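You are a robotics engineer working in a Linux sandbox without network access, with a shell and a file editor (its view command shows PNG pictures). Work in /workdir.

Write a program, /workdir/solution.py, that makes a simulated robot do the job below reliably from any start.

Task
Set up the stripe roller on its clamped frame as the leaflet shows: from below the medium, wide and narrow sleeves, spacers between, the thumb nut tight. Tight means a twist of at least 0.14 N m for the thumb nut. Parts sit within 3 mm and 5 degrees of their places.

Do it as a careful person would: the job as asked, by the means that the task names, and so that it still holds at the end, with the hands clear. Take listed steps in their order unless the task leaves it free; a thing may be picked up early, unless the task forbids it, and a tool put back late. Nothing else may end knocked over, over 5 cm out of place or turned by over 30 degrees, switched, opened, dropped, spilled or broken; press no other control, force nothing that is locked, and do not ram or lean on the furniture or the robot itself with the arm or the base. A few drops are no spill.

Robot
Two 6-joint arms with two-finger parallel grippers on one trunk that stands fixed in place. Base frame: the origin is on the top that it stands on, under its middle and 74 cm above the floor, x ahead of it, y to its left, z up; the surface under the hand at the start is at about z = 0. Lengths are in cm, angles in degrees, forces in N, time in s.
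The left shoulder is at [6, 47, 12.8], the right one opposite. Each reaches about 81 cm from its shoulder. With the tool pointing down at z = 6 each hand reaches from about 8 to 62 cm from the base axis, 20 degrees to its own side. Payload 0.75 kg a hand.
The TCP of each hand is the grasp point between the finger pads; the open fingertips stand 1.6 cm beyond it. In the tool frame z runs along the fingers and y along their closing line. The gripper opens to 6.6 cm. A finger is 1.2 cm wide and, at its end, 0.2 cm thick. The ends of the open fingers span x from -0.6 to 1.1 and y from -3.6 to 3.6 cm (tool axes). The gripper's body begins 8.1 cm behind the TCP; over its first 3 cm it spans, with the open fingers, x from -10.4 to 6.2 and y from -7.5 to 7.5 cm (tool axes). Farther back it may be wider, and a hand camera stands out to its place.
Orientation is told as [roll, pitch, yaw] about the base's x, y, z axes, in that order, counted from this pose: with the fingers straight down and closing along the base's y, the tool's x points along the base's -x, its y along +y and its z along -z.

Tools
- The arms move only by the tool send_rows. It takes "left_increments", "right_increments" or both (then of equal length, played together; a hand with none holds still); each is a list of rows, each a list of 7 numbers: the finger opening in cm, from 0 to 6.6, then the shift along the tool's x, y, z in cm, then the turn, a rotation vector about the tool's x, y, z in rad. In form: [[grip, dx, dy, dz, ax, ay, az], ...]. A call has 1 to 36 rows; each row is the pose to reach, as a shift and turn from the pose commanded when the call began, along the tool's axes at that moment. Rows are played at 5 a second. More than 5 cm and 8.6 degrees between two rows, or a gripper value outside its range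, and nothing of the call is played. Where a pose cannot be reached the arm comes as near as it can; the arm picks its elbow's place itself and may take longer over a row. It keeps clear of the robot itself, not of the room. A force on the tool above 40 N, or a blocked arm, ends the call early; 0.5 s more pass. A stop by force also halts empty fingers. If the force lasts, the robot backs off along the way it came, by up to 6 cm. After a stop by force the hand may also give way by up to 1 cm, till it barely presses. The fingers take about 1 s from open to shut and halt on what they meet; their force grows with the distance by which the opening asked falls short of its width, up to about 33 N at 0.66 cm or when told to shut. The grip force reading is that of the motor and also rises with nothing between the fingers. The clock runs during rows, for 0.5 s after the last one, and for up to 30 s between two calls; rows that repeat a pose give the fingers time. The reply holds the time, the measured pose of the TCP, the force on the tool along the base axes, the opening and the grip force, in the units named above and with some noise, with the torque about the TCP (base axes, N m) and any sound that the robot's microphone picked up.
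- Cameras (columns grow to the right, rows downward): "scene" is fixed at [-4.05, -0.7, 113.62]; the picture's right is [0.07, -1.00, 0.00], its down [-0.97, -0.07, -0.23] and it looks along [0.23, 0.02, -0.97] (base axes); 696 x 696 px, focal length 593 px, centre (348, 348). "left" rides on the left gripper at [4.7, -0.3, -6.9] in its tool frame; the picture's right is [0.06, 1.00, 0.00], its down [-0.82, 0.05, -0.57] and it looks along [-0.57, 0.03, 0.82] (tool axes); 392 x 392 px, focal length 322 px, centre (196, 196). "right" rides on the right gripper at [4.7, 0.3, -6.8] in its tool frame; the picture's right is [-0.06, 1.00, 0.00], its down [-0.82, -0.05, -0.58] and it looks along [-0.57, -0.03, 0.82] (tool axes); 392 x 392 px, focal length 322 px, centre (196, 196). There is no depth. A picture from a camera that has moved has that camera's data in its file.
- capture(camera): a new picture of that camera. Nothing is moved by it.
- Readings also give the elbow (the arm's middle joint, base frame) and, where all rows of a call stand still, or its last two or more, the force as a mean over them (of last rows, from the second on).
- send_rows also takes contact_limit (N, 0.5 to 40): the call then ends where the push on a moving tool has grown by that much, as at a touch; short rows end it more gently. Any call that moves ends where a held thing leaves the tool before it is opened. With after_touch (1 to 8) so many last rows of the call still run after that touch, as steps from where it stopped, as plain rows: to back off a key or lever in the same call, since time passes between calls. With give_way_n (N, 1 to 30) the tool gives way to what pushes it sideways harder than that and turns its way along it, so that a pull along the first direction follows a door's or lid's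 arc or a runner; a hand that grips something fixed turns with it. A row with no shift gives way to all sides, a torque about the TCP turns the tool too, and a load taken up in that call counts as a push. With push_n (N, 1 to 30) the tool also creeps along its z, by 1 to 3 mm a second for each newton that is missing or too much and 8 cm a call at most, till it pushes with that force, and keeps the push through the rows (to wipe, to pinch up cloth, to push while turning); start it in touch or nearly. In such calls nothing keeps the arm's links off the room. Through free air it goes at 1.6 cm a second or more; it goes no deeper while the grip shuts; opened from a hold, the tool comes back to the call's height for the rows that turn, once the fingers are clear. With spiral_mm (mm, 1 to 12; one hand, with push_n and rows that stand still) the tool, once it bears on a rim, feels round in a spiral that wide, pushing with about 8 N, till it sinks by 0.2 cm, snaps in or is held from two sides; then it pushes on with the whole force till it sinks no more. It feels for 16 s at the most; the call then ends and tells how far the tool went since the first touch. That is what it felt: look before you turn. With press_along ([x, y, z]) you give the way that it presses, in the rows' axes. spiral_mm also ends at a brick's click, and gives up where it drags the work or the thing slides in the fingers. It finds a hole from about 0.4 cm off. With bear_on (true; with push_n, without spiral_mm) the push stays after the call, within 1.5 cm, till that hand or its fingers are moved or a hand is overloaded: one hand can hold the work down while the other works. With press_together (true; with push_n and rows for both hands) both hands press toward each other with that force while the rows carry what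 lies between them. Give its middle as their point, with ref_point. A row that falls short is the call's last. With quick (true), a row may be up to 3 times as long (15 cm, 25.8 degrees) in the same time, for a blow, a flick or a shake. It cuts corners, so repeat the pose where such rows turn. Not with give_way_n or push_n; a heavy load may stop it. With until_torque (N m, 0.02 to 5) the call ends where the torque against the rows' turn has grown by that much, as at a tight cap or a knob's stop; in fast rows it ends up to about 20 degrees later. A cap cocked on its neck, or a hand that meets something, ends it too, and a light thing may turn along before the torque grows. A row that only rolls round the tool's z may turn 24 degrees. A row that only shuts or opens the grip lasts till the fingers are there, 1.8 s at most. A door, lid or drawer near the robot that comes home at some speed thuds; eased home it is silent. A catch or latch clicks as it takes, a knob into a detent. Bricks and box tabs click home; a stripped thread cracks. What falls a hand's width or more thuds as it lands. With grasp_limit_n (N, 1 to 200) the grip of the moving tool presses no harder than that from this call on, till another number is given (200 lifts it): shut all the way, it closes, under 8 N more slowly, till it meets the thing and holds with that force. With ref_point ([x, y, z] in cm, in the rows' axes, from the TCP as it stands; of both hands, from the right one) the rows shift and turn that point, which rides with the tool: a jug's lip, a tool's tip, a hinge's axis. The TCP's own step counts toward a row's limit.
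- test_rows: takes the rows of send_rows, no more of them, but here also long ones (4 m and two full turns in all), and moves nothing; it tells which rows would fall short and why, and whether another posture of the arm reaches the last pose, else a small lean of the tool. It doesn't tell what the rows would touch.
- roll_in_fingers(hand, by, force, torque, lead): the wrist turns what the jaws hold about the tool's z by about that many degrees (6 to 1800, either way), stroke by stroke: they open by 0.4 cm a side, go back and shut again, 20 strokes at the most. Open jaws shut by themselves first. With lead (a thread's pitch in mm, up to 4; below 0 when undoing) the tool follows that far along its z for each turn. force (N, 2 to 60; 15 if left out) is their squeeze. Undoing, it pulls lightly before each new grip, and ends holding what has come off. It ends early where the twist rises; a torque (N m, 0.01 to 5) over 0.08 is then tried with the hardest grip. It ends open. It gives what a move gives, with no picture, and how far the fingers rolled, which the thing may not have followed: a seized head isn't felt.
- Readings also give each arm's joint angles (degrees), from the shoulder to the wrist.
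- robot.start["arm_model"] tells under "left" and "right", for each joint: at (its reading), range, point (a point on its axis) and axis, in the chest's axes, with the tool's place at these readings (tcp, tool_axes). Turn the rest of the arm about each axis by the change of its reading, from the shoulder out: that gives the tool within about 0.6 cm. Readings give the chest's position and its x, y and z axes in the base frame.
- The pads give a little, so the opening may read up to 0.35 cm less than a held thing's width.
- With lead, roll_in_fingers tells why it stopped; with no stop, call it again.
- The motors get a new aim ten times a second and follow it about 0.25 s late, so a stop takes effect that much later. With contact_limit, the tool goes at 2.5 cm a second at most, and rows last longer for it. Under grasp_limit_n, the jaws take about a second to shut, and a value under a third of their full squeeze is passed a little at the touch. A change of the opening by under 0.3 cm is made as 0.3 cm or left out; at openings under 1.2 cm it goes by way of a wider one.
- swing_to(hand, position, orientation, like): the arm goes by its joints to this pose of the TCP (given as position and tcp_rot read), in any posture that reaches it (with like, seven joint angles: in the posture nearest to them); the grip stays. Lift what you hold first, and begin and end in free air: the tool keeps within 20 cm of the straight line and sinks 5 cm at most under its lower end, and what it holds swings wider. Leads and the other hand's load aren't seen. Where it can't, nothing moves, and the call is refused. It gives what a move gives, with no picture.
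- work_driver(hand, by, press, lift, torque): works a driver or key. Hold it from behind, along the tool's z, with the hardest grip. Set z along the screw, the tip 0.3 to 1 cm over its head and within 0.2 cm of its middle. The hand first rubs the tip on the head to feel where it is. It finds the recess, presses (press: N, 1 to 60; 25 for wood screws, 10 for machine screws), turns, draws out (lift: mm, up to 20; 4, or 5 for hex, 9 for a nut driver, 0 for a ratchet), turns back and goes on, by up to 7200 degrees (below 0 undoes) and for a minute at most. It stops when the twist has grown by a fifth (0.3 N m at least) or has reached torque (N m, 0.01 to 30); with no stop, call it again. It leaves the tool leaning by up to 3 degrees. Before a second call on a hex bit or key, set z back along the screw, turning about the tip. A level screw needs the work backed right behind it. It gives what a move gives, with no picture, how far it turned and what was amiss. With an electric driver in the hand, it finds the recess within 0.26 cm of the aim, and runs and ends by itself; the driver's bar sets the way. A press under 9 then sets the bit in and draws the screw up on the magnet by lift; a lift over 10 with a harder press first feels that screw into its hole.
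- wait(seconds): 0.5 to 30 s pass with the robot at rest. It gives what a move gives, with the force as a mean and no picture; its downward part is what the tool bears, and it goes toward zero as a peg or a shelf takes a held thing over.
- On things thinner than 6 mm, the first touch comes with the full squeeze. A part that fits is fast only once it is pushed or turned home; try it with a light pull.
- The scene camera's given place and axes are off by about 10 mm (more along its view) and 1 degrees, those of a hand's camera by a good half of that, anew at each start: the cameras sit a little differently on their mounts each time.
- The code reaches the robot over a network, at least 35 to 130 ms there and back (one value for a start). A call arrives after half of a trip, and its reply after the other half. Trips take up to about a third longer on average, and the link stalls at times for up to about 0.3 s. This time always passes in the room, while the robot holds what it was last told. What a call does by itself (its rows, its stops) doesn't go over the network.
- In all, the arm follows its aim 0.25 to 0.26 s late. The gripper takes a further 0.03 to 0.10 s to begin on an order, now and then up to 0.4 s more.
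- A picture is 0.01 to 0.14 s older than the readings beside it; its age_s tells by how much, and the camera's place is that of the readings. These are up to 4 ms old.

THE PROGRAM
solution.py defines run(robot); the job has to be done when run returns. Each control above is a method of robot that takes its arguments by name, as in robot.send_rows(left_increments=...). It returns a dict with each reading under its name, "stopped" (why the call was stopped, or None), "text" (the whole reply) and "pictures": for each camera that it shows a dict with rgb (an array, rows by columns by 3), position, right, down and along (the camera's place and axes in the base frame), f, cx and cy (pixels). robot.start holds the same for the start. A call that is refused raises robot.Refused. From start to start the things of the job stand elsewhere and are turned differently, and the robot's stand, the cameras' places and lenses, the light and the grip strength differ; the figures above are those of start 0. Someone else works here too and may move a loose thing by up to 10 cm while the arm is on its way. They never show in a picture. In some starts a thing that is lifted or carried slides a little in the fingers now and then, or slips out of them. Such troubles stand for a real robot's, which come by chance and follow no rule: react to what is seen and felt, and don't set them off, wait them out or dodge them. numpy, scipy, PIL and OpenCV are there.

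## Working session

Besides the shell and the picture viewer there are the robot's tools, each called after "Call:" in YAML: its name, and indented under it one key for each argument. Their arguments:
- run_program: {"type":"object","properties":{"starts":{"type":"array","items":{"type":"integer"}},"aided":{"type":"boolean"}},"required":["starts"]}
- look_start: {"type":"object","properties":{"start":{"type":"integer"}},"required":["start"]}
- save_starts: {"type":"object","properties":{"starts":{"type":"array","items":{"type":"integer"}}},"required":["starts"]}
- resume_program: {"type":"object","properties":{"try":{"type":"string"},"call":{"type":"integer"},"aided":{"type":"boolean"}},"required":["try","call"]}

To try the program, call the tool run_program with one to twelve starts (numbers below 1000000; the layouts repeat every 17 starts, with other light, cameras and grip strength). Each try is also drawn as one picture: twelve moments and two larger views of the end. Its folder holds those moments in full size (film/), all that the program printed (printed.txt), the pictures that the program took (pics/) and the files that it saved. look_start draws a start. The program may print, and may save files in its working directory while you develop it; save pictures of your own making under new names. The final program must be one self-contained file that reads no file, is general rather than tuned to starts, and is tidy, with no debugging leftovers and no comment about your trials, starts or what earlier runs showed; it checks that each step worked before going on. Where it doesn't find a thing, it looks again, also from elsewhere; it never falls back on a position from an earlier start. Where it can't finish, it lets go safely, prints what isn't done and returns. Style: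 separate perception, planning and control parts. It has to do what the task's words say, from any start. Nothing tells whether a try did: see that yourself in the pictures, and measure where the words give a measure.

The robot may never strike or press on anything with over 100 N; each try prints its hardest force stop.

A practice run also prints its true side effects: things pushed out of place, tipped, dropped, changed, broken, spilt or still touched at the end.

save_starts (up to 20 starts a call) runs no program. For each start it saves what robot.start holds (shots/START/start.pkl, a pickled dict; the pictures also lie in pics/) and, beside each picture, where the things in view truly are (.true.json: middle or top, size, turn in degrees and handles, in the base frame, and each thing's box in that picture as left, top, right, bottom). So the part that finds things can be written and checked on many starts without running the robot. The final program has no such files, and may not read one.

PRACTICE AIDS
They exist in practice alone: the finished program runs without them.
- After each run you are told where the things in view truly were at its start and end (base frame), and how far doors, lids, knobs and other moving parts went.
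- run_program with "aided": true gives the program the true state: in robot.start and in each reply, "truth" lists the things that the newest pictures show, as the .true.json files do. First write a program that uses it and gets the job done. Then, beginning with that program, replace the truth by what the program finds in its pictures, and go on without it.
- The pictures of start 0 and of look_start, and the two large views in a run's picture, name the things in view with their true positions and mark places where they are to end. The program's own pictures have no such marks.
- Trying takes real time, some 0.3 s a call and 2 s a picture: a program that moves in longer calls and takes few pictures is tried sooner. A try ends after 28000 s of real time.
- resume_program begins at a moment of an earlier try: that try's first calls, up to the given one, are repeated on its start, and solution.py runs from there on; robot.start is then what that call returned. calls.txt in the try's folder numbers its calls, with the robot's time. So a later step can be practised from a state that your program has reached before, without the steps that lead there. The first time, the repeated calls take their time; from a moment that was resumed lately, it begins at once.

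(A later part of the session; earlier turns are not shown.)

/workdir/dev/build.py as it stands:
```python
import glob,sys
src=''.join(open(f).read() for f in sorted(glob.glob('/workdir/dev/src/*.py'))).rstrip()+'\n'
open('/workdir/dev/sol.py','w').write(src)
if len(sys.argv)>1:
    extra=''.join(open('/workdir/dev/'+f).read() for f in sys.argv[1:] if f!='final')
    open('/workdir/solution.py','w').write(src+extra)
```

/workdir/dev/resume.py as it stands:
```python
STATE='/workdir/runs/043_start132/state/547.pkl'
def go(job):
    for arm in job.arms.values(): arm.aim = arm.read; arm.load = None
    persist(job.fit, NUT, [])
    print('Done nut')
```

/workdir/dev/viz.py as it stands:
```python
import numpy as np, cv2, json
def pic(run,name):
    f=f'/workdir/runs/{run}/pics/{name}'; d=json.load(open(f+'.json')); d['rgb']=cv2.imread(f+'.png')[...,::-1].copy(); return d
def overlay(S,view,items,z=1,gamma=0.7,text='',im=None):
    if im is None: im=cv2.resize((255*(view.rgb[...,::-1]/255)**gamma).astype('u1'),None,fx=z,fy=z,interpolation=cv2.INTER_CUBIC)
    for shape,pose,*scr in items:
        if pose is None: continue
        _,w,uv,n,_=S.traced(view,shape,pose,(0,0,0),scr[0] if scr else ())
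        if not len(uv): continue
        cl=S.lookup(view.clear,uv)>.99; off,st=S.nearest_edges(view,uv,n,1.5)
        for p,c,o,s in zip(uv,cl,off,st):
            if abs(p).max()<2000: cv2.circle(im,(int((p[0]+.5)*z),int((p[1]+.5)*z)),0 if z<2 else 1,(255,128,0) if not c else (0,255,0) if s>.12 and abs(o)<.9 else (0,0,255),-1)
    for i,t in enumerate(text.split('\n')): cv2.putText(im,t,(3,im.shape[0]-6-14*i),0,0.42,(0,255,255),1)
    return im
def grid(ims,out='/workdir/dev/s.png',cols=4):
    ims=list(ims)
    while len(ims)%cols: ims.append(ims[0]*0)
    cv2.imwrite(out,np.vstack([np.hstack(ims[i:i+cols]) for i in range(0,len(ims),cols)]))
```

```bash
cd /workdir/dev; ./lg 047_start200 38 52 | cut -c1-170 | grep -v "learn\|fit "; echo; ./lg 047_start202 26 88 | cut -c1-170 | grep "OFFSET\|measured\|st\[\|PLAN\|==\|Trying"
```

```text
 OFFSET [-0.05 0.18 -0.58 -0.84 -0.8 ] 0.03 <- [-0.16 0.34 -0.27 -2.18 -1.45] [ 0.63 1.07 -0.93 0.39 -1.67]
 OFFSET [-0.05 0.18 -0.58 -0.84 -0.8 ] 0.03 <- [-0.16 0.34 -0.27 -2.18 -1.45] [ 0.63 1.07 -0.93 0.39 -1.67]
 measured at 19.25 truth [([35.6, -7.2, 20.2], 1)] grip [ 0.4 -0.02 1.63] [-34.85 0.12 -45.48]
 mv[39] l n1 settle err [ 0.03 -0.04 -0.64] [ 0.6 0.5 -0.3] lead [-0.56 0.18 1.7 ] F [ 4.2 -4.8 1.1] w 2.23
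 mv[40] l n1 settle err [-0.07 0.04 -0.1 ] [-0.2 -0.1 -0.2] lead [-0.36 -0.11 2.68] F [ 1.8 -0.9 -1.4] w 2.23
 st[40] l calls 2 miss [-0.07 0.04 -0.1 ] askew 0.8 bend 50
 mv[41] l n1 lower err [-0.07 0.12 -0.39] [0.2 0.1 0.1] lead [0.22 0.2 1.25] F [ 0.4 -3.5 -0.1] w 2.23
 mv[42] l n1 lower err [-0.1 0.17 -0.14] [0.3 0.3 0.1] lead [0.33 0.01 1.54] F [ 0.1 -1.2 -1.3] w 2.23
 mv[43] l n1 lower err [-0.04 0.16 -0.37] [0.2 0.2 0.2] lead [0.1 0.27 0.9 ] F [ 3. -7.4 3. ] w 2.23
 mv[44] l n1 lower err [-0.07 0.19 0.01] [0.4 0.1 0. ] lead [ 0.29 -0.04 1.39] F [ 0.1 -0.6 -0.3] w 2.23
 OFFSET [-0.04 0.04 0.56 5.43 3.29] 0.03 <- [ 0.02 -0.05 0.58 5.45 3.05] [ 0.74 1.03 -0.52 5.45 3.42]
 OFFSET [-0.04 0.04 0.56 5.43 3.29] 0.03 <- [ 0.02 -0.05 0.58 5.45 3.05] [ 0.74 1.03 -0.52 5.45 3.42]
 measured at 18.15 truth [([35.5, -6.9, 18.5], 6)] grip [ 0.34 -0.01 1.63] [-28.51 0.36 -49.69]
 mv[47] l n2 lower err [-0.04 0.12 -0.15] [ 0. 0.1 -0.1] lead [0.11 0.3 0.67] F [ 2.7 -7.2 2.1] w 2.23
 mv[48] l n2 lower err [-0.06 0.07 0.42] [-0.1 0. -0.1] lead [-0.41 0.01 0.11] F [ 3.2 -3.4 2.8] w 2.23
 mv[49] l n3 lower err [-0.05 0.07 0.63] [-0.4 -0.2 -0. ] lead [-0.39 -0.02 -0.1 ] F [ 2.6 -5.7 2.7] w 2.23
 SOUND[50] ['heard: thud']
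 grip[50] left 3.5 -> 3.53 0.2
 mv[51] l n6 let_go err [-0.18 0.17 0.08] [0.3 0.4 0.2] lead [-0.44 0.19 1.59] F [ 1.8 -3.1 1.2] w 3.53
 mv[52] l n7 travel err [0.38 0.31 0.71] [-0.2 -0.6 0.4] lead [-0.01 -0.13 -0.22] F [ 0.4 -0.7 0.7] w 3.53

 st[29] l calls 1 miss [-0.1 0.13 -0.29] askew 1.4 bend 60
 OFFSET [ 0.57 -0.1 -0.75 -0.51 0.18] 0.11 <- [ 0.33 -0.08 -0.21 -0.9 -0.87] [ 1.14 0.23 -0.82 0.03 -0.61]
 OFFSET [ 0.57 -0.1 -0.75 -0.51 0.18] 0.11 <- [ 0.33 -0.08 -0.21 -0.9 -0.87] [ 1.14 0.23 -0.82 0.03 -0.61]
 measured at 19.9 truth [([25.2, -6.8, 20.7], 1)] grip [ 0.46 -0.02 1.71] [-33.22 0.43 -46.68]
 st[32] l calls 1 miss [0.09 0.11 0.15] askew 0.4 bend 61
 OFFSET [-0.21 -0.17 -1.01 -0.33 0.15] 0.27 <- [-0.23 -0.2 -0.69 -1.15 -0.23] [ 0.89 0.45 -1.14 0.39 -0.92]
 OFFSET [-0.35 -0.25 -0.85 -0.3 -0.29] 0.03 <- [-0.23 -0.2 -0.69 -1.15 -0.23] [ 0.89 0.45 -1.14 0.39 -0.92] [-0.7 1.21 -0.91 -2.66 -0.89]
 measured at 19.25 truth [([25.8, -6.7, 19.9], 1)] grip [ 0.46 -0.02 1.71] [-33.24 0.39 -46.67]
 st[42] l calls 6 miss [-0.06 -0.02 -0.02] askew 0.4 bend 63
 OFFSET [0.01 0.06 0.76 1.32 1.46] 0.31 <- [-0.08 0.11 0.86 2.07 1.07] [-0.47 2.12 -0.23 1.34 1.81]
 OFFSET [0.01 0.06 0.76 1.32 1.46] 0.31 <- [-0.08 0.11 0.86 2.07 1.07] [-0.47 2.12 -0.23 1.34 1.81]
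 measured at 19.25 truth [([25.5, -7.1, 19.1], 1)] grip [ 0.44 -0. 1.73] [-30.57 -0.5 -48.45]
 st[51] l calls 5 miss [-0. 0.05 0.19] askew 0.8 bend 57
 OFFSET [-0.07 -0.04 -0.11 -2.4 -1.43] 0.41 <- [-0.07 -0.04 -0.11 -2.4 -1.43]
 OFFSET [ 0.09 -0.73 -0.59 -3.22 -0.85] 0.22 <- [-0.07 -0.04 -0.11 -2.4 -1.43] [-0.57 1.87 -1.18 -4.56 -0.79]
 measured at 19.25 truth [([25.6, -7.1, 20.2], 2)] grip [ 0.46 -0. 1.73] [-32.88 -0.64 -46.92]
 st[56] l calls 1 miss [-0.01 0.01 0.16] askew 0.3 bend 60
 OFFSET [-0.1 0.43 -0.41 -2.89 -1.3 ] 0.36 <- [-0.05 0.34 0.23 -1.1 -1.03] [-0.61 2.44 -0.77 -3.79 -1.35]
 OFFSET [-0.1 0.43 -0.41 -2.89 -1.3 ] 0.36 <- [-0.05 0.34 0.23 -1.1 -1.03] [-0.61 2.44 -0.77 -3.79 -1.35]
 measured at 19.25 truth [([25.6, -7.7, 19.8], 1)] grip [ 0.47 -0. 1.73] [-34.98 -0.84 -45.37]
 st[65] l calls 5 miss [ 0.04 0.04 -0.15] askew 1.2 bend 69
 OFFSET [-0.13 -0.36 0.62 -0.81 -1.08] 0.52 <- [-0.13 -0.36 0.62 -0.81 -1.08]
 OFFSET [ 0.03 -0.32 0.55 -2.09 -1.02] 0.30 <- [-0.13 -0.36 0.62 -0.81 -1.08] [-0.49 1.77 -0.23 -3.42 -1.17]
 measured at 19.25 truth [([25.5, -7.1, 19.2], 1)] grip [ 0.49 -0. 1.73] [-37.83 -1.2 -43.01]
 st[73] l calls 4 miss [ 0.03 -0.07 0.12] askew 1.5 bend 68
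== clear_hand call 73 sim 126 real 136
== put_down call 75 sim 131 real 140
 st[79] l calls 2 miss [-0.25 -0.1 0.07] askew 0.9 bend 118
Trying again: the grey end cap could not be lined up
== survey call 89 sim 154 real 155
PLAN grey end cap plan_part ('right', 28, 91, 46, None, None)
== pick call 89 sim 154 real 160
```

```bash
cd /workdir/dev; python3 build.py final; python3 lint.py; cmp sol.py ../solution.py && echo same; python3 -m py_compile ../solution.py; grep -n -i "truth\|open(\|pickle\|debug\|trial\|print(\|import \|start [0-9]\|TODO" ../solution.py; echo; grep -n "#" ../solution.py | grep -v "=====" | cut -c1-150; sed -n 50,117p ../solution.py; md5sum ../solution.py; cp ../solution.py final_048.py
```

```text
unused top []
unused methods []
unknown attrs {'__dict__'}
long [] lines 2455
same
7:from contextlib import suppress
8:from dataclasses import dataclass, field, replace
9:from functools import cached_property, lru_cache
10:from itertools import combinations, product
12:import cv2
13:import numpy as np
14:from scipy.spatial.transform import Rotation
2441:            print("Trying again:", trouble)
2449:        print("Done: all parts are on the rod and the thumb nut is tight.")
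2452:        print(f"Not done: {trouble}. Still to be fitted: {missing}.")

142:    seat: float            # height of its origin on the finished roller
143:    entry: float           # height at which it meets what it has to fit
145:    grip_height: float     # height of the fingertips' middle over its origin
219:SEATED = 0.6    # a part that misses its seat stands higher than that
221:# The frame: origin on the table under the rod, handle along -y. Boxes are (low, high).
232:# The leaflet is a tent: origin at the middle of its front foot, x towards its back.
235:# The robot: cylinders are (radius, low, high). The arms keep within ROOM in x and y.
242:# The hand, in tool axes.
245:HAND_BOXES = (((-2.5, -7.5, -11.3), (3.5, 7.5, -8.1)),        # rail
246:              ((3.5, -1.2, -11.3), (6.2, 1.2, -7.5)),         # camera
247:              ((-10.4, -2.3, -14.5), (-3.0, 2.3, -10.0)),     # block on the far side
248:              ((-2.8, -2.8, -23.0), (2.8, 2.8, -11.3)))       # wrist
262:# hue, hue tolerance (degrees) and least saturation after white balance
355:                if name == "yellow":    # glare bleaches it
378:        self.bodies = bodies      # (section, colour or None)
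379:        self.boxes = boxes        # only hide things
380:        self.lines = lines        # (start, end)
381:        self.patches = patches    # (points, colour)
533:    covariance: np.ndarray   # of the pivot's shift and of the turn, in base axes
535:    support: float           # share of the visible outline that lies on an edge
536:    colour: float            # how well the faces have their colour
537:    seen: float              # share of the outline that is in view
538:    length: float            # of that outline, in steps of about 3 px
911:    depth_error = sight * (foot[:2] @ sight[:2]) / (sight[:2] @ sight[:2])     # the rod centres a narrow bore
961:SETBACKS = (Trouble, ValueError, IndexError, cv2.error)     # the others come of pictures that show nothing to fit
1100:    loose: dict = field(default_factory=dict)     # part: pose
1197:STANDOFF = 10.0     # from where a hand first looks at what it is going to take
1262:        for lift, bend in product((5, 10, 20, 30), (0, -8, 8, 20)):     # these get away from a joint's limit
1426:    tipping: float = None   # the hand's tilt there, if the part is to fall over
1574:JOINT_ERRORS = np.array([0.3, 0.5, 0.5, 1.5, 1.2, 3.5]) * DEG    # how far the readings may be off
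1575:FRICTION = np.array([0.32, 0.62, 0.6, 0, 0, 0]) * DEG            # how far a moving joint trails its aim
1576:MOST_SAG = np.array([0.8, 2.2, 2.4, 4.5, 2.0, 3.5]) * DEG        # and how far its load may draw it off
1577:PRESSING = 9.0                                                   # N; more is not friction alone
1618:        self.load = None      # (part, its pose in the tool's frame)
1619:        self.frame = None     # the roller's frame as this arm's camera saw it last
1681:    # ---- moving
1776:    # ---- seeing
1819:STROKE = 165 * DEG      # the wrist turns the nut from this far one way to as far the other way
1820:NUT_CLEAR = 4.6         # the opening at which the fingers pass round the nut
1821:HARDEST = 200           # the grasp limit that is none
1823:STRAYING = 13           # how far from its last place a part is readily believed to be
1824:TIGHT = 0.22            # N m over the free running twist; 0.14 are asked for
1881:    # ---- getting about
1896:    # ---- finding things
2058:    # ---- taking a part
2161:    # ---- putting a part on the rod
2276:    # ---- screwing the nut down
2376:    # ---- the whole job
    return np.array([[np.cos(angle), -np.sin(angle), 0], [np.sin(angle), np.cos(angle), 0], [0, 0, 1]])


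def heading(azimuth):
    return np.array([np.cos(azimuth), np.sin(azimuth), 0.0])


def tool_axes(azimuth, tilt):
    """Fingers leaning from straight down towards the azimuth, closing level."""
    return about_z(azimuth) @ about_y(-tilt) @ FINGERS_DOWN


def box_corners(low, high):
    return np.array(list(product(*zip(low, high))), float)


class Pose:
    """A rigid placement: origin p and axes R (columns)."""

    def __init__(self, p=(0, 0, 0), R=None):
        self.p = np.array(p, float)
        self.R = np.eye(3) if R is None else R

    @property
    def axis(self):
        return self.R[:, 2]

    def __matmul__(self, other):
        return Pose(self.place(other.p), self.R @ other.R)

    def inverse(self):
        return Pose(-self.p @ self.R, self.R.T)

    def place(self, points):
        return np.asarray(points, float) @ self.R.T + self.p

    def local(self, points):
        return (np.asarray(points, float) - self.p) @ self.R

    def shifted(self, shift):
        return Pose(self.p + shift, self.R)

    def turned(self, rotation, centre):
        return Pose(centre + rotation @ (self.p - centre), rotation @ self.R)

    def towards(self, other, share):
        spin = turn(share * turn_vector(other.R @ self.R.T))
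        return Pose(self.p + share * (other.p - self.p), spin @ self.R)


def level_distance(a, b):
    return np.hypot(*(a.p - b.p)[:2])


def is_upright(pose):
    return pose.axis[2] == 1


def stands(pose):
    """Whether a pose is exactly one of standing on the table."""
    return is_upright(pose) and pose.p[2] == 0


def upright(pose, height=0.0):
    """The pose set upright by a turn about the point at some height on its axis."""
    return pose.turned(turn_onto(pose.axis, UP), pose.place(height * UP))


b9a60fde9f9ccfeba0fad9406613bb5e  ../solution.py
```

Call:
run_program:
  starts: [5000,5001,5002,5003,5004,5005,5006,5007,5008,5009,5010,5011]

```text
start 5000: the program ran to its end; ended at 771 s after 500 calls; force stops 0; side effects: none; picture: runs/048_start5000/film.png
truly, at the start (base frame, cm): grey end cap middle [31.6, 30.6, 1.1], turned 178.0 degrees; orange end cap middle [47.4, -13.4, 1.1], turned 17.0 degrees; core tube middle [27.0, -32.1, 6.0], turned -84.0 degrees; medium roller sleeve middle [25.2, 20.9, 1.3], turned 91.0 degrees; blue spacer middle [18.1, -12.6, 1.2], turned 151.0 degrees; wide roller sleeve middle [28.5, 11.2, 2.1], turned 171.0 degrees; green spacer middle [39.3, -41.4, 0.7], turned 25.0 degrees; narrow roller sleeve middle [36.3, 42.2, 0.7], turned 55.0 degrees; thumb nut middle [27.5, 1.8, 0.8], turned -63.0 degrees; leaflet middle [52.8, 23.7, 13.3], turned -91.0 degrees; red tester pot middle [27.5, 70.0, 1.5], turned -85.0 degrees
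truly, at the end (base frame, cm): orange end cap middle [35.5, -1.9, 17.0], turned -27.0 degrees; medium roller sleeve middle [35.5, -1.9, 6.3], turned 116.0 degrees; blue spacer middle [35.4, -1.9, 8.8], turned 170.0 degrees; wide roller sleeve middle [35.4, -1.9, 12.1], turned 180.0 degrees; green spacer middle [35.5, -1.9, 14.9], turned 103.0 degrees; narrow roller sleeve middle [35.5, -1.9, 16.3], turned 33.0 degrees; thumb nut middle [35.5, -2.0, 18.9], turned -28.0 degrees; leaflet middle [52.8, 23.7, 13.3], turned -91.0 degrees; red tester pot middle [27.5, 70.0, 1.5], turned -85.0 degrees; blue tester pot middle [17.5, 71.0, 1.5], turned -110.0 degrees
Done: all parts are on the rod and the thumb nut is tight.

start 5001: the program ran to its end; ended at 921 s after 558 calls; force stops 0; side effects: none; picture: runs/048_start5001/film.png
truly, at the start (base frame, cm): grey end cap middle [27.5, 7.0, 1.1], turned 141.0 degrees; orange end cap middle [13.1, 2.0, 1.1], turned 167.0 degrees; core tube middle [16.2, -16.5, 6.0], turned 148.0 degrees; medium roller sleeve middle [15.3, 10.2, 1.3], turned -88.0 degrees; blue spacer middle [23.4, -9.6, 1.2], turned -27.0 degrees; wide roller sleeve middle [35.7, 20.6, 2.1], turned -179.0 degrees; green spacer middle [31.6, -30.8, 0.7], turned -45.0 degrees; narrow roller sleeve middle [17.5, 23.3, 0.7], turned -136.0 degrees; thumb nut middle [28.1, 13.9, 0.8], turned 44.0 degrees; red tester pot middle [22.5, 70.0, 1.5], turned -85.0 degrees; blue tester pot middle [12.5, 71.0, 1.5], turned -110.0 degrees
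truly, at the end (base frame, cm): grey end cap middle [30.5, -2.0, 5.3], turned 161.0 degrees; orange end cap middle [30.5, -2.0, 17.0], turned 129.0 degrees; medium roller sleeve middle [30.5, -2.0, 6.3], turned -109.0 degrees; blue spacer middle [30.5, -2.0, 8.8], turned -79.0 degrees; wide roller sleeve middle [30.5, -2.0, 12.1], turned 170.0 degrees; green spacer middle [30.5, -2.0, 14.9], turned -55.0 degrees; narrow roller sleeve middle [30.5, -2.0, 16.3], turned -118.0 degrees; thumb nut middle [30.5, -2.0, 18.9], turned -7.0 degrees; leaflet middle [53.2, 12.7, 13.3], turned -97.0 degrees
Trying again: the right arm was stopped: stopped in row 9 (right hand): the held thing left the tool; the commanded pose is now the measured one
Trying again: the wide sleeve is not where it was
Trying again: the left arm was stopped: stopped in row 20 (left hand): the held thing left the tool; the commanded pose is now the measured one
Done: all parts are on the rod and the thumb nut is tight.

start 5002: the program ran to its end; ended at 791 s after 485 calls; force stops 0; side effects: none; picture: runs/048_start5002/film.png
truly, at the start (base frame, cm): grey end cap middle [36.5, -15.6, 1.1], turned -7.0 degrees; orange end cap middle [5.9, -10.9, 1.1], turned 98.0 degrees; core tube middle [19.0, -35.8, 6.0], turned -124.0 degrees; medium roller sleeve middle [10.2, 14.1, 1.3], turned -116.0 degrees; blue spacer middle [15.8, -5.8, 1.2], turned -78.0 degrees; wide roller sleeve middle [21.4, 12.1, 2.1], turned -111.0 degrees; green spacer middle [18.6, -16.6, 0.7], turned 127.0 degrees; narrow roller sleeve middle [21.7, 32.4, 0.7], turned 13.0 degrees; thumb nut middle [33.1, 0.5, 0.8], turned -67.0 degrees; leaflet middle [46.9, 21.1, 13.3], turned -90.0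 degrees; right window middle [71.2, 55.3, 53.7], turned to 0.0 degrees (shut 0.0, open 40.0)
truly, at the end (base frame, cm): orange end cap middle [25.5, -1.9, 17.0], turned 45.0 degrees; medium roller sleeve middle [25.5, -1.9, 6.3], turned -132.0 degrees; blue spacer middle [25.5, -1.9, 8.8], turned -87.0 degrees; wide roller sleeve middle [25.5, -1.9, 12.1], turned -84.0 degrees; green spacer middle [25.5, -1.9, 14.9], turned -173.0 degrees; narrow roller sleeve middle [25.5, -1.9, 16.3], turned -16.0 degrees; thumb nut middle [25.5, -2.0, 18.9], turned -46.0 degrees; leaflet middle [46.9, 21.1, 13.3], turned -90.0 degrees; right window middle [71.2, 55.3, 53.7], turned to 0.0 degrees (shut 0.0, open 40.0)
truly, parts that move: right window turns from 0 (shut) to 40 (open) degrees: 0 at the start, 0 to 0 on the way, 0 at the end
Done: all parts are on the rod and the thumb nut is tight.

start 5003: the program ran to its end; ended at 857 s after 515 calls; force stops 0; side effects: none; picture: runs/048_start5003/film.png
truly, at the start (base frame, cm): grey end cap middle [16.9, 8.2, 1.1], turned 59.0 degrees; orange end cap middle [11.9, -0.1, 1.1], turned -61.0 degrees; core tube middle [36.0, -23.7, 6.0], turned 80.0 degrees; medium roller sleeve middle [14.7, 16.6, 1.3], turned -78.0 degrees; blue spacer middle [11.1, -8.0, 1.2], turned 72.0 degrees; wide roller sleeve middle [28.5, 22.1, 2.1], turned -95.0 degrees; green spacer middle [22.0, -26.2, 0.7], turned 117.0 degrees; narrow roller sleeve middle [18.7, 32.4, 0.7], turned -171.0 degrees; thumb nut middle [27.3, 6.1, 0.8], turned 154.0 degrees; leaflet middle [43.3, 12.9, 13.3], turned -91.0 degrees; right window middle [71.2, 55.3, 53.7], turned to 0.0 degrees (shut 0.0, open 40.0)
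truly, at the end (base frame, cm): grey end cap middle [25.5, -2.0, 5.3], turned 89.0 degrees; orange end cap middle [25.5, -1.9, 17.0], turned -95.0 degrees; medium roller sleeve middle [25.6, -1.9, 6.3], turned -103.0 degrees; blue spacer middle [25.6, -1.9, 8.8], turned 33.0 degrees; wide roller sleeve middle [25.6, -1.9, 12.1], turned -147.0 degrees; green spacer middle [25.5, -1.9, 14.9], turned 88.0 degrees; narrow roller sleeve middle [25.6, -1.9, 16.3], turned 157.0 degrees; thumb nut middle [25.5, -2.0, 18.9], turned 90.0 degrees; leaflet middle [43.3, 12.9, 13.3], turned -91.0 degrees
truly, parts that move: right window turns from 0 (shut) to 40 (open) degrees: 0 at the start, 0 to 0 on the way, 0 at the end
Trying again: the left arm was stopped: stopped in row 16 (left hand): the held thing left the tool; the commanded pose is now the measured one
Done: all parts are on the rod and the thumb nut is tight.

start 5004: the program ran to its end; ended at 808 s after 514 calls; force stops 0; side effects: none; picture: runs/048_start5004/film.png
truly, at the start (base frame, cm): grey end cap middle [16.8, 28.6, 1.1], turned -28.0 degrees; orange end cap middle [25.6, 7.6, 1.1], turned -18.0 degrees; core tube middle [42.0, -14.8, 6.0], turned 162.0 degrees; medium roller sleeve middle [16.7, 17.7, 1.3], turned 13.0 degrees; blue spacer middle [26.7, -6.5, 1.2], turned 105.0 degrees; wide roller sleeve middle [37.5, 22.3, 2.1], turned 16.0 degrees; green spacer middle [20.5, -36.3, 0.7], turned -44.0 degrees; thumb nut middle [33.5, 4.1, 0.8], turned -16.0 degrees; leaflet middle [55.1, 13.7, 13.3], turned -85.0 degrees
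truly, at the end (base frame, cm): grey end cap middle [35.5, -2.0, 5.3], turned 50.0 degrees; orange end cap middle [35.5, -2.0, 17.0], turned -21.0 degrees; medium roller sleeve middle [35.4, -2.0, 6.3], turned 51.0 degrees; blue spacer middle [35.4, -1.9, 8.8], turned 140.0 degrees; wide roller sleeve middle [35.4, -1.9, 12.1], turned 28.0 degrees; green spacer middle [35.4, -2.0, 14.9], turned 83.0 degrees; narrow roller sleeve middle [35.4, -2.0, 16.3], turned -152.0 degrees; thumb nut middle [35.5, -2.0, 18.9], turned -53.0 degrees; leaflet middle [55.1, 13.7, 13.3], turned -85.0 degrees
Trying again: the blue spacer is not where it was
Done: all parts are on the rod and the thumb nut is tight.

start 5005: the program ran to its end; ended at 822 s after 282 calls; force stops 0; side effects: none; picture: runs/048_start5005/film.png
truly, at the start (base frame, cm): grey end cap middle [11.8, -14.8, 1.1], turned 8.0 degrees; orange end cap middle [47.7, -13.0, 1.1], turned 51.0 degrees; core tube middle [10.9, -31.6, 6.0], turned 26.0 degrees; medium roller sleeve middle [26.9, 18.8, 1.3], turned 160.0 degrees; blue spacer middle [21.1, -28.7, 1.2], turned -125.0 degrees; wide roller sleeve middle [31.1, 8.0, 2.1], turned -59.0 degrees; green spacer middle [22.1, -45.9, 0.7], turned 128.0 degrees; narrow roller sleeve middle [27.6, 32.4, 0.7], turned -43.0 degrees; thumb nut middle [39.1, 5.2, 0.8], turned -95.0 degrees; leaflet middle [57.1, 16.6, 13.3], turned -81.0 degrees
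truly, at the end (base frame, cm): grey end cap middle [2.3, -67.6, 1.1], turned -91.0 degrees; orange end cap middle [47.7, -13.0, 1.1], turned 51.0 degrees; core tube middle [10.9, -31.6, 6.0], turned 26.0 degrees; medium roller sleeve middle [26.9, 18.8, 1.3], turned 160.0 degrees; blue spacer middle [21.1, -28.7, 1.2], turned -125.0 degrees; wide roller sleeve middle [31.1, 8.0, 2.1], turned -59.0 degrees; green spacer middle [22.1, -45.9, 0.7], turned 128.0 degrees; narrow roller sleeve middle [27.6, 32.4, 0.7], turned -43.0 degrees; thumb nut middle [39.1, 5.2, 0.8], turned -95.0 degrees; leaflet middle [57.1, 16.6, 13.3], turned -81.0 degrees
Trying again: the left arm was stopped: stopped in row 22 (left hand): the held thing left the tool; the commanded pose is now the measured one
Trying again: the grey end cap is not to be seen
Trying again: the grey end cap is not to be seen
Trying again: the grey end cap is not to be seen
Trying again: the grey end cap is not to be seen
Not done: the grey end cap is not to be seen. Still to be fitted: grey end cap, core tube, medium sleeve, blue spacer, wide sleeve, green spacer, narrow sleeve, orange end cap, thumb nut.

start 5006: the program ran to its end; ended at 882 s after 549 calls; force stops 0; side effects: none; picture: runs/048_start5006/film.png
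truly, at the start (base frame, cm): grey end cap middle [13.0, 0.8, 1.1], turned 101.0 degrees; orange end cap middle [41.8, -30.0, 1.1], turned -53.0 degrees; core tube middle [36.6, -1.0, 6.0], turned 70.0 degrees; medium roller sleeve middle [31.9, 22.2, 1.3], turned -77.0 degrees; blue spacer middle [23.3, -24.3, 1.2], turned 146.0 degrees; wide roller sleeve middle [22.8, 12.3, 2.1], turned -60.0 degrees; green spacer middle [11.9, -31.3, 0.7], turned 127.0 degrees; narrow roller sleeve middle [19.7, 32.8, 0.7], turned 139.0 degrees; thumb nut middle [31.1, 13.7, 0.8], turned -141.0 degrees; leaflet middle [50.9, 28.4, 13.3], turned -97.0 degrees; right window middle [76.2, 55.3, 53.7], turned to 0.0 degrees (shut 0.0, open 40.0)
truly, at the end (base frame, cm): grey end cap middle [30.5, -2.0, 5.3], turned 135.0 degrees; orange end cap middle [30.5, -2.0, 17.0], turned -47.0 degrees; medium roller sleeve middle [30.6, -2.0, 6.3], turned -54.0 degrees; blue spacer middle [30.5, -2.1, 8.8], turned -141.0 degrees; wide roller sleeve middle [30.5, -2.1, 12.1], turned -60.0 degrees; green spacer middle [30.5, -2.1, 14.9], turned -23.0 degrees; narrow roller sleeve middle [30.5, -2.0, 16.3], turned -152.0 degrees; thumb nut middle [30.5, -2.0, 18.9], turned 161.0 degrees; leaflet middle [50.9, 28.4, 13.3], turned -97.0 degrees
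truly, parts that move: right window turns from 0 (shut) to 40 (open) degrees: 0 at the start, 0 to 0 on the way, 0 at the end
Trying again: the green spacer is not where it was
Done: all parts are on the rod and the thumb nut is tight.

start 5007: the program ran to its end; ended at 873 s after 620 calls; force stops 0; side effects: none; picture: runs/048_start5007/film.png
truly, at the start (base frame, cm): grey end cap middle [24.0, 12.7, 1.1], turned -98.0 degrees; orange end cap middle [12.9, -24.7, 1.1], turned 115.0 degrees; core tube middle [19.1, -14.2, 6.0], turned 56.0 degrees; medium roller sleeve middle [24.1, 22.4, 1.3], turned -115.0 degrees; blue spacer middle [24.3, -27.6, 1.2], turned -40.0 degrees; wide roller sleeve middle [40.6, 17.2, 2.1], turned 32.0 degrees; green spacer middle [36.4, -39.7, 0.7], turned 108.0 degrees; narrow roller sleeve middle [20.4, 31.5, 0.7], turned -156.0 degrees; thumb nut middle [39.1, 5.0, 0.8], turned -78.0 degrees; red tester pot middle [27.5, 70.0, 1.5], turned -85.0 degrees; leaflet middle [60.0, 20.5, 13.3], turned -86.0 degrees; blue tester pot middle [17.5, 71.0, 1.5], turned -110.0 degrees
truly, at the end (base frame, cm): orange end cap middle [35.5, -2.0, 17.0], turned 30.0 degrees; medium roller sleeve middle [35.5, -2.1, 6.3], turned -85.0 degrees; blue spacer middle [35.5, -2.1, 8.8], turned -58.0 degrees; wide roller sleeve middle [35.5, -2.1, 12.1], turned 33.0 degrees; green spacer middle [35.4, -2.1, 14.9], turned 120.0 degrees; narrow roller sleeve middle [35.5, -2.1, 16.3], turned -44.0 degrees; thumb nut middle [35.5, -2.0, 18.9], turned -118.0 degrees; leaflet middle [60.0, 20.5, 13.3], turned -86.0 degrees; red tester pot middle [27.5, 70.0, 1.5], turned -85.0 degrees; blue tester pot middle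 [17.5, 71.0, 1.5], turned -110.0 degrees
Trying again: the fingers do not get hold of the thumb nut on the rod
Done: all parts are on the rod and the thumb nut is tight.

start 5008: the program ran to its end; ended at 806 s after 551 calls; force stops 0; side effects: none; picture: runs/048_start5008/film.png
truly, at the start (base frame, cm): grey end cap middle [23.5, -5.8, 1.1], turned -139.0 degrees; orange end cap middle [29.0, -41.4, 1.1], turned 97.0 degrees; core tube middle [42.7, -30.1, 6.0], turned -121.0 degrees; medium roller sleeve middle [25.6, 11.4, 1.3], turned -113.0 degrees; blue spacer middle [28.0, -20.9, 1.2], turned -10.0 degrees; wide roller sleeve middle [35.8, 14.8, 2.1], turned -110.0 degrees; green spacer middle [18.8, -29.0, 0.7], turned -19.0 degrees; narrow roller sleeve middle [27.4, 30.3, 0.7], turned 78.0 degrees; thumb nut middle [31.1, 4.1, 0.8], turned -128.0 degrees; red tester pot middle [27.5, 65.0, 1.5], turned -85.0 degrees; blue tester pot middle [17.5, 66.0, 1.5], turned -110.0 degrees
truly, at the end (base frame, cm): orange end cap middle [35.5, -7.0, 17.0], turned 106.0 degrees; medium roller sleeve middle [35.5, -6.9, 6.3], turned -167.0 degrees; blue spacer middle [35.5, -7.0, 8.8], turned 54.0 degrees; wide roller sleeve middle [35.5, -6.9, 12.1], turned -94.0 degrees; green spacer middle [35.5, -7.0, 14.9], turned -91.0 degrees; narrow roller sleeve middle [35.4, -7.0, 16.3], turned 93.0 degrees; thumb nut middle [35.5, -7.0, 18.9], turned -140.0 degrees; red tester pot middle [27.5, 65.0, 1.5], turned -85.0 degrees; blue tester pot middle [17.5, 66.0, 1.5], turned -110.0 degrees; leaflet middle [58.4, 11.2, 13.3], turned -99.0 degrees
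Done: all parts are on the rod and the thumb nut is tight.

start 5009: the program ran to its end; ended at 829 s after 510 calls; force stops 0; side effects: none; picture: runs/048_start5009/film.png
truly, at the start (base frame, cm): grey end cap middle [4.8, -10.8, 1.1], turned -17.0 degrees; orange end cap middle [27.7, -26.6, 1.1], turned 149.0 degrees; core tube middle [36.9, -18.2, 6.0], turned 27.0 degrees; medium roller sleeve middle [15.0, 14.5, 1.3], turned -12.0 degrees; blue spacer middle [13.5, -11.7, 1.2], turned 24.0 degrees; wide roller sleeve middle [28.5, 20.8, 2.1], turned -110.0 degrees; green spacer middle [25.7, -36.4, 0.7], turned -60.0 degrees; narrow roller sleeve middle [29.3, 33.4, 0.7], turned -121.0 degrees; thumb nut middle [28.9, 8.3, 0.8], turned -54.0 degrees; leaflet middle [48.7, 22.8, 13.3], turned -102.0 degrees; red tester pot middle [17.5, 70.0, 1.5], turned -85.0 degrees
truly, at the end (base frame, cm): grey end cap middle [25.5, -1.9, 5.3], turned -146.0 degrees; orange end cap middle [25.5, -2.0, 17.0], turned 133.0 degrees; medium roller sleeve middle [25.5, -1.9, 6.3], turned -17.0 degrees; blue spacer middle [25.5, -1.9, 8.8], turned 38.0 degrees; wide roller sleeve middle [25.5, -1.9, 12.1], turned -99.0 degrees; green spacer middle [25.5, -1.9, 14.9], turned -31.0 degrees; narrow roller sleeve middle [25.5, -1.9, 16.3], turned 172.0 degrees; thumb nut middle [25.5, -2.0, 18.9], turned -101.0 degrees; leaflet middle [48.7, 22.8, 13.3], turned -102.0 degrees; right window middle [71.2, 55.3, 53.7], turned to 0.0 degrees (shut 0.0, open 40.0)
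truly, parts that move: right window turns from 0 (shut) to 40 (open) degrees: 0 at the start, 0 to 0 on the way, 0 at the end
Trying again: the grey end cap is not where it was
Done: all parts are on the rod and the thumb nut is tight.

start 5010: the program ran to its end; ended at 823 s after 531 calls; force stops 0; side effects: none; picture: runs/048_start5010/film.png
truly, at the start (base frame, cm): grey end cap middle [24.7, 8.7, 1.1], turned 84.0 degrees; orange end cap middle [37.1, -26.2, 1.1], turned 109.0 degrees; core tube middle [47.3, -27.4, 6.0], turned -135.0 degrees; medium roller sleeve middle [15.4, 19.5, 1.3], turned 0.0 degrees; blue spacer middle [23.5, -19.7, 1.2], turned -31.0 degrees; wide roller sleeve middle [38.0, 24.0, 2.1], turned -67.0 degrees; green spacer middle [19.5, -35.9, 0.7], turned -104.0 degrees; narrow roller sleeve middle [22.8, 32.9, 0.7], turned -128.0 degrees; thumb nut middle [31.3, 8.1, 0.8], turned -101.0 degrees; leaflet middle [54.6, 16.8, 13.3], turned -88.0 degrees; right window middle [76.2, 55.3, 53.7], turned to 0.0 degrees (shut 0.0, open 40.0)
truly, at the end (base frame, cm): grey end cap middle [30.5, -2.0, 5.3], turned 55.0 degrees; orange end cap middle [30.5, -2.0, 17.0], turned 85.0 degrees; medium roller sleeve middle [30.5, -2.0, 6.3], turned -9.0 degrees; blue spacer middle [30.5, -2.0, 8.8], turned -28.0 degrees; wide roller sleeve middle [30.5, -2.0, 12.1], turned -63.0 degrees; green spacer middle [30.5, -2.1, 14.9], turned 32.0 degrees; narrow roller sleeve middle [30.5, -2.0, 16.3], turned -82.0 degrees; thumb nut middle [30.5, -2.0, 18.9], turned -126.0 degrees; leaflet middle [54.6, 16.8, 13.3], turned -88.0 degrees
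truly, parts that move: right window turns from 0 (shut) to 40 (open) degrees: 0 at the start, 0 to 0 on the way, 0 at the end
Trying again: what was taken for the medium sleeve is the narrow sleeve
Trying again: the blue spacer is not where it was
Done: all parts are on the rod and the thumb nut is tight.

start 5011: the program ran to its end; ended at 776 s after 496 calls; force stops 0; side effects: none; picture: runs/048_start5011/film.png
truly, at the start (base frame, cm): grey end cap middle [20.5, -3.8, 1.1], turned -1.0 degrees; orange end cap middle [43.7, -15.4, 1.1], turned -66.0 degrees; core tube middle [6.9, -25.2, 6.0], turned 167.0 degrees; medium roller sleeve middle [21.8, 17.2, 1.3], turned 88.0 degrees; blue spacer middle [25.4, -22.4, 1.2], turned -130.0 degrees; wide roller sleeve middle [42.6, 16.0, 2.1], turned -123.0 degrees; green spacer middle [39.3, -39.4, 0.7], turned -109.0 degrees; narrow roller sleeve middle [27.1, 32.0, 0.7], turned 166.0 degrees; thumb nut middle [27.0, -6.2, 0.8], turned -117.0 degrees; red tester pot middle [27.5, 65.0, 1.5], turned -85.0 degrees; blue tester pot middle [17.5, 66.0, 1.5], turned -110.0 degrees
truly, at the end (base frame, cm): orange end cap middle [35.6, -7.0, 17.0], turned -148.0 degrees; medium roller sleeve middle [35.5, -7.0, 6.3], turned 110.0 degrees; blue spacer middle [35.6, -7.0, 8.8], turned -57.0 degrees; wide roller sleeve middle [35.6, -7.1, 12.1], turned -114.0 degrees; green spacer middle [35.6, -7.1, 14.9], turned -88.0 degrees; narrow roller sleeve middle [35.6, -7.0, 16.3], turned -161.0 degrees; thumb nut middle [35.5, -7.0, 18.9], turned -51.0 degrees; red tester pot middle [27.5, 65.0, 1.5], turned -85.0 degrees; blue tester pot middle [17.5, 66.0, 1.5], turned -110.0 degrees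; leaflet middle [60.7, 13.8, 13.3], turned -87.0 degrees
Done: all parts are on the rod and the thumb nut is tight.
```

View /workdir/runs/048_start5005/film.png

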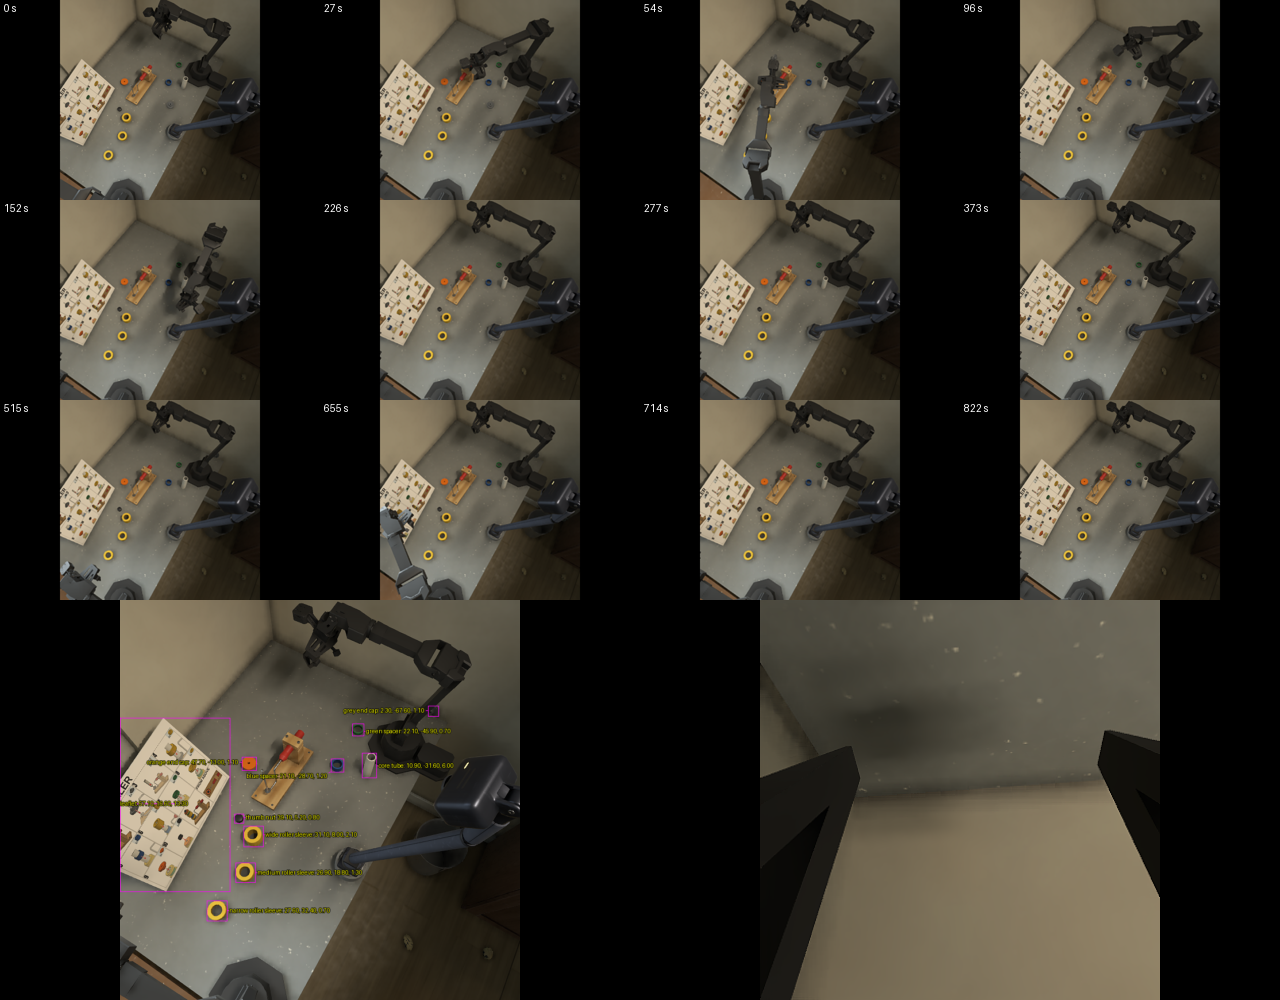

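View /workdir/runs/048_start5007/film.png

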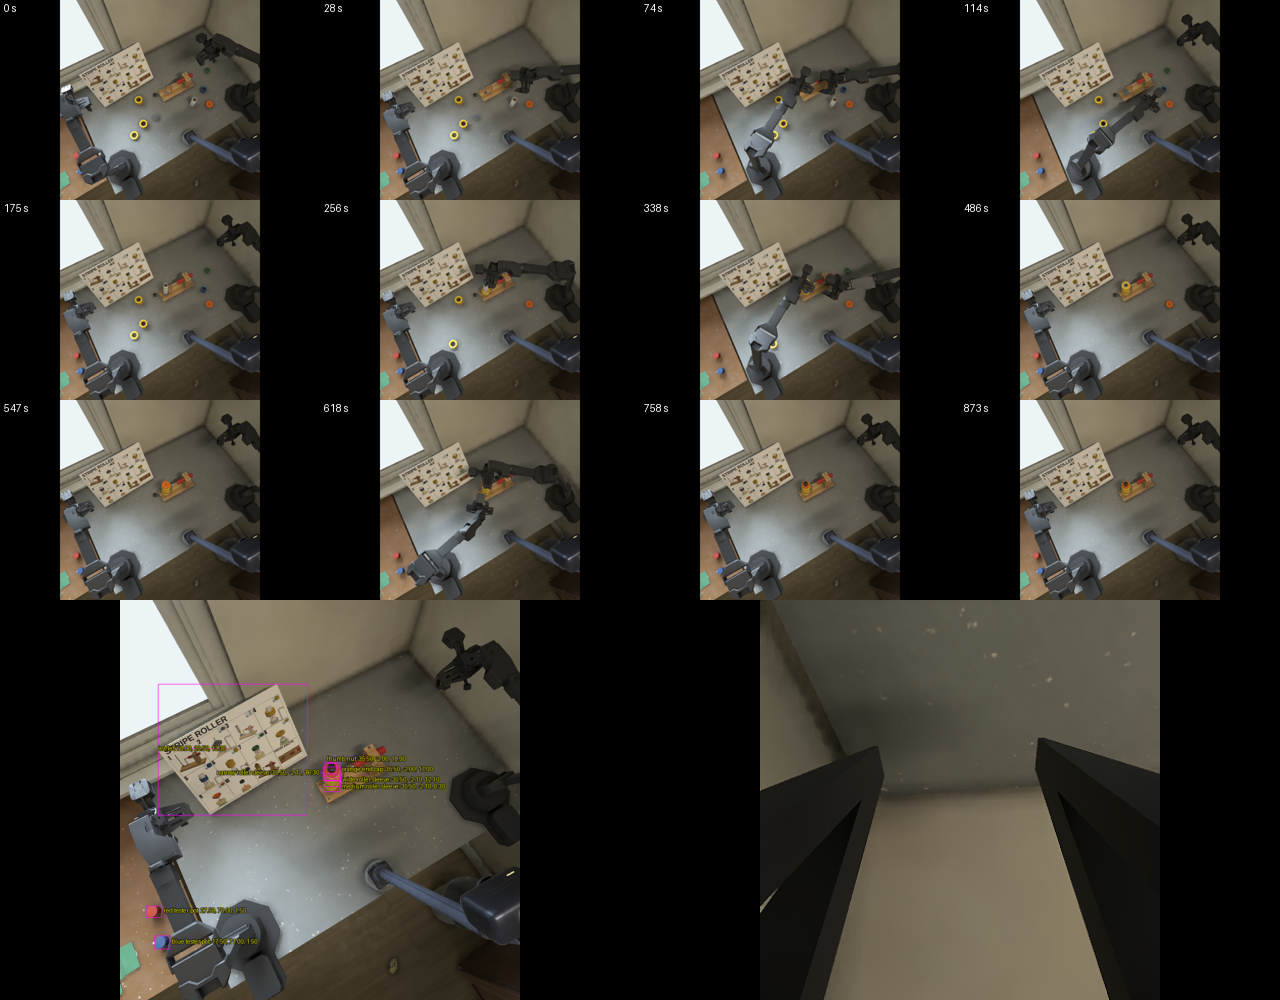

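```bash
cd /workdir/runs/048_start5005; ls . pics | head -40; sed -n 20,50p calls.txt | cut -c1-200
```

```text
.:
calls.txt
film
film.png
pics
printed.txt
solution.py

pics:
000_left.json
000_left.png
000_right.json
000_right.png
000_scene.json
000_scene.png
001_scene.json
001_scene.png
005_scene.json
005_scene.png
007_left.json
007_left.png
010_left.json
010_left.png
012_right.json
012_right.png
015_right.json
015_right.png
019_scene.json
019_scene.png
022_left.json
022_left.png
025_left.json
025_left.png
027_left.json
027_left.png
031_left.json
031_left.png
037_scene.json
037_scene.png
040_left.json
20 43.3 s capture
21 44.8 s send_rows
22 44.9 s capture
23 46.4 s send_rows
24 47.8 s send_rows
25 47.9 s capture
26 53.9 s send_rows
27 55.5 s send_rows
28 62.4 s send_rows
29 62.5 s capture
30 68.3 s send_rows
31 68.4 s capture
32 72.9 s send_rows
33 73.0 s capture
34 79.0 s send_rows
35 81.1 s send_rows
36 81.2 s capture
37 83.8 s send_rows
38 83.9 s capture
39 90.7 s send_rows
40 90.8 s capture
41 95.9 s send_rows
42 96.0 s capture
43 101.4 s send_rows
44 105.7 s send_rows
45 105.8 s capture
46 111.9 s send_rows
47 117.2 s send_rows
48 117.3 s capture
49 123.2 s send_rows
50 123.3 s capture
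```

```bash
cd /workdir && md5sum solution.py dev/final_048.py && wc -l solution.py && (cd dev && python3 lint.py) ; grep -n "truth\|open(\|pickle\|imwrite\|\.save(" solution.py | head
```

```text
b9a60fde9f9ccfeba0fad9406613bb5e  solution.py
b9a60fde9f9ccfeba0fad9406613bb5e  dev/final_048.py
2455 solution.py
unused top []
unused methods []
unknown attrs {'__dict__'}
long [] lines 2455
```

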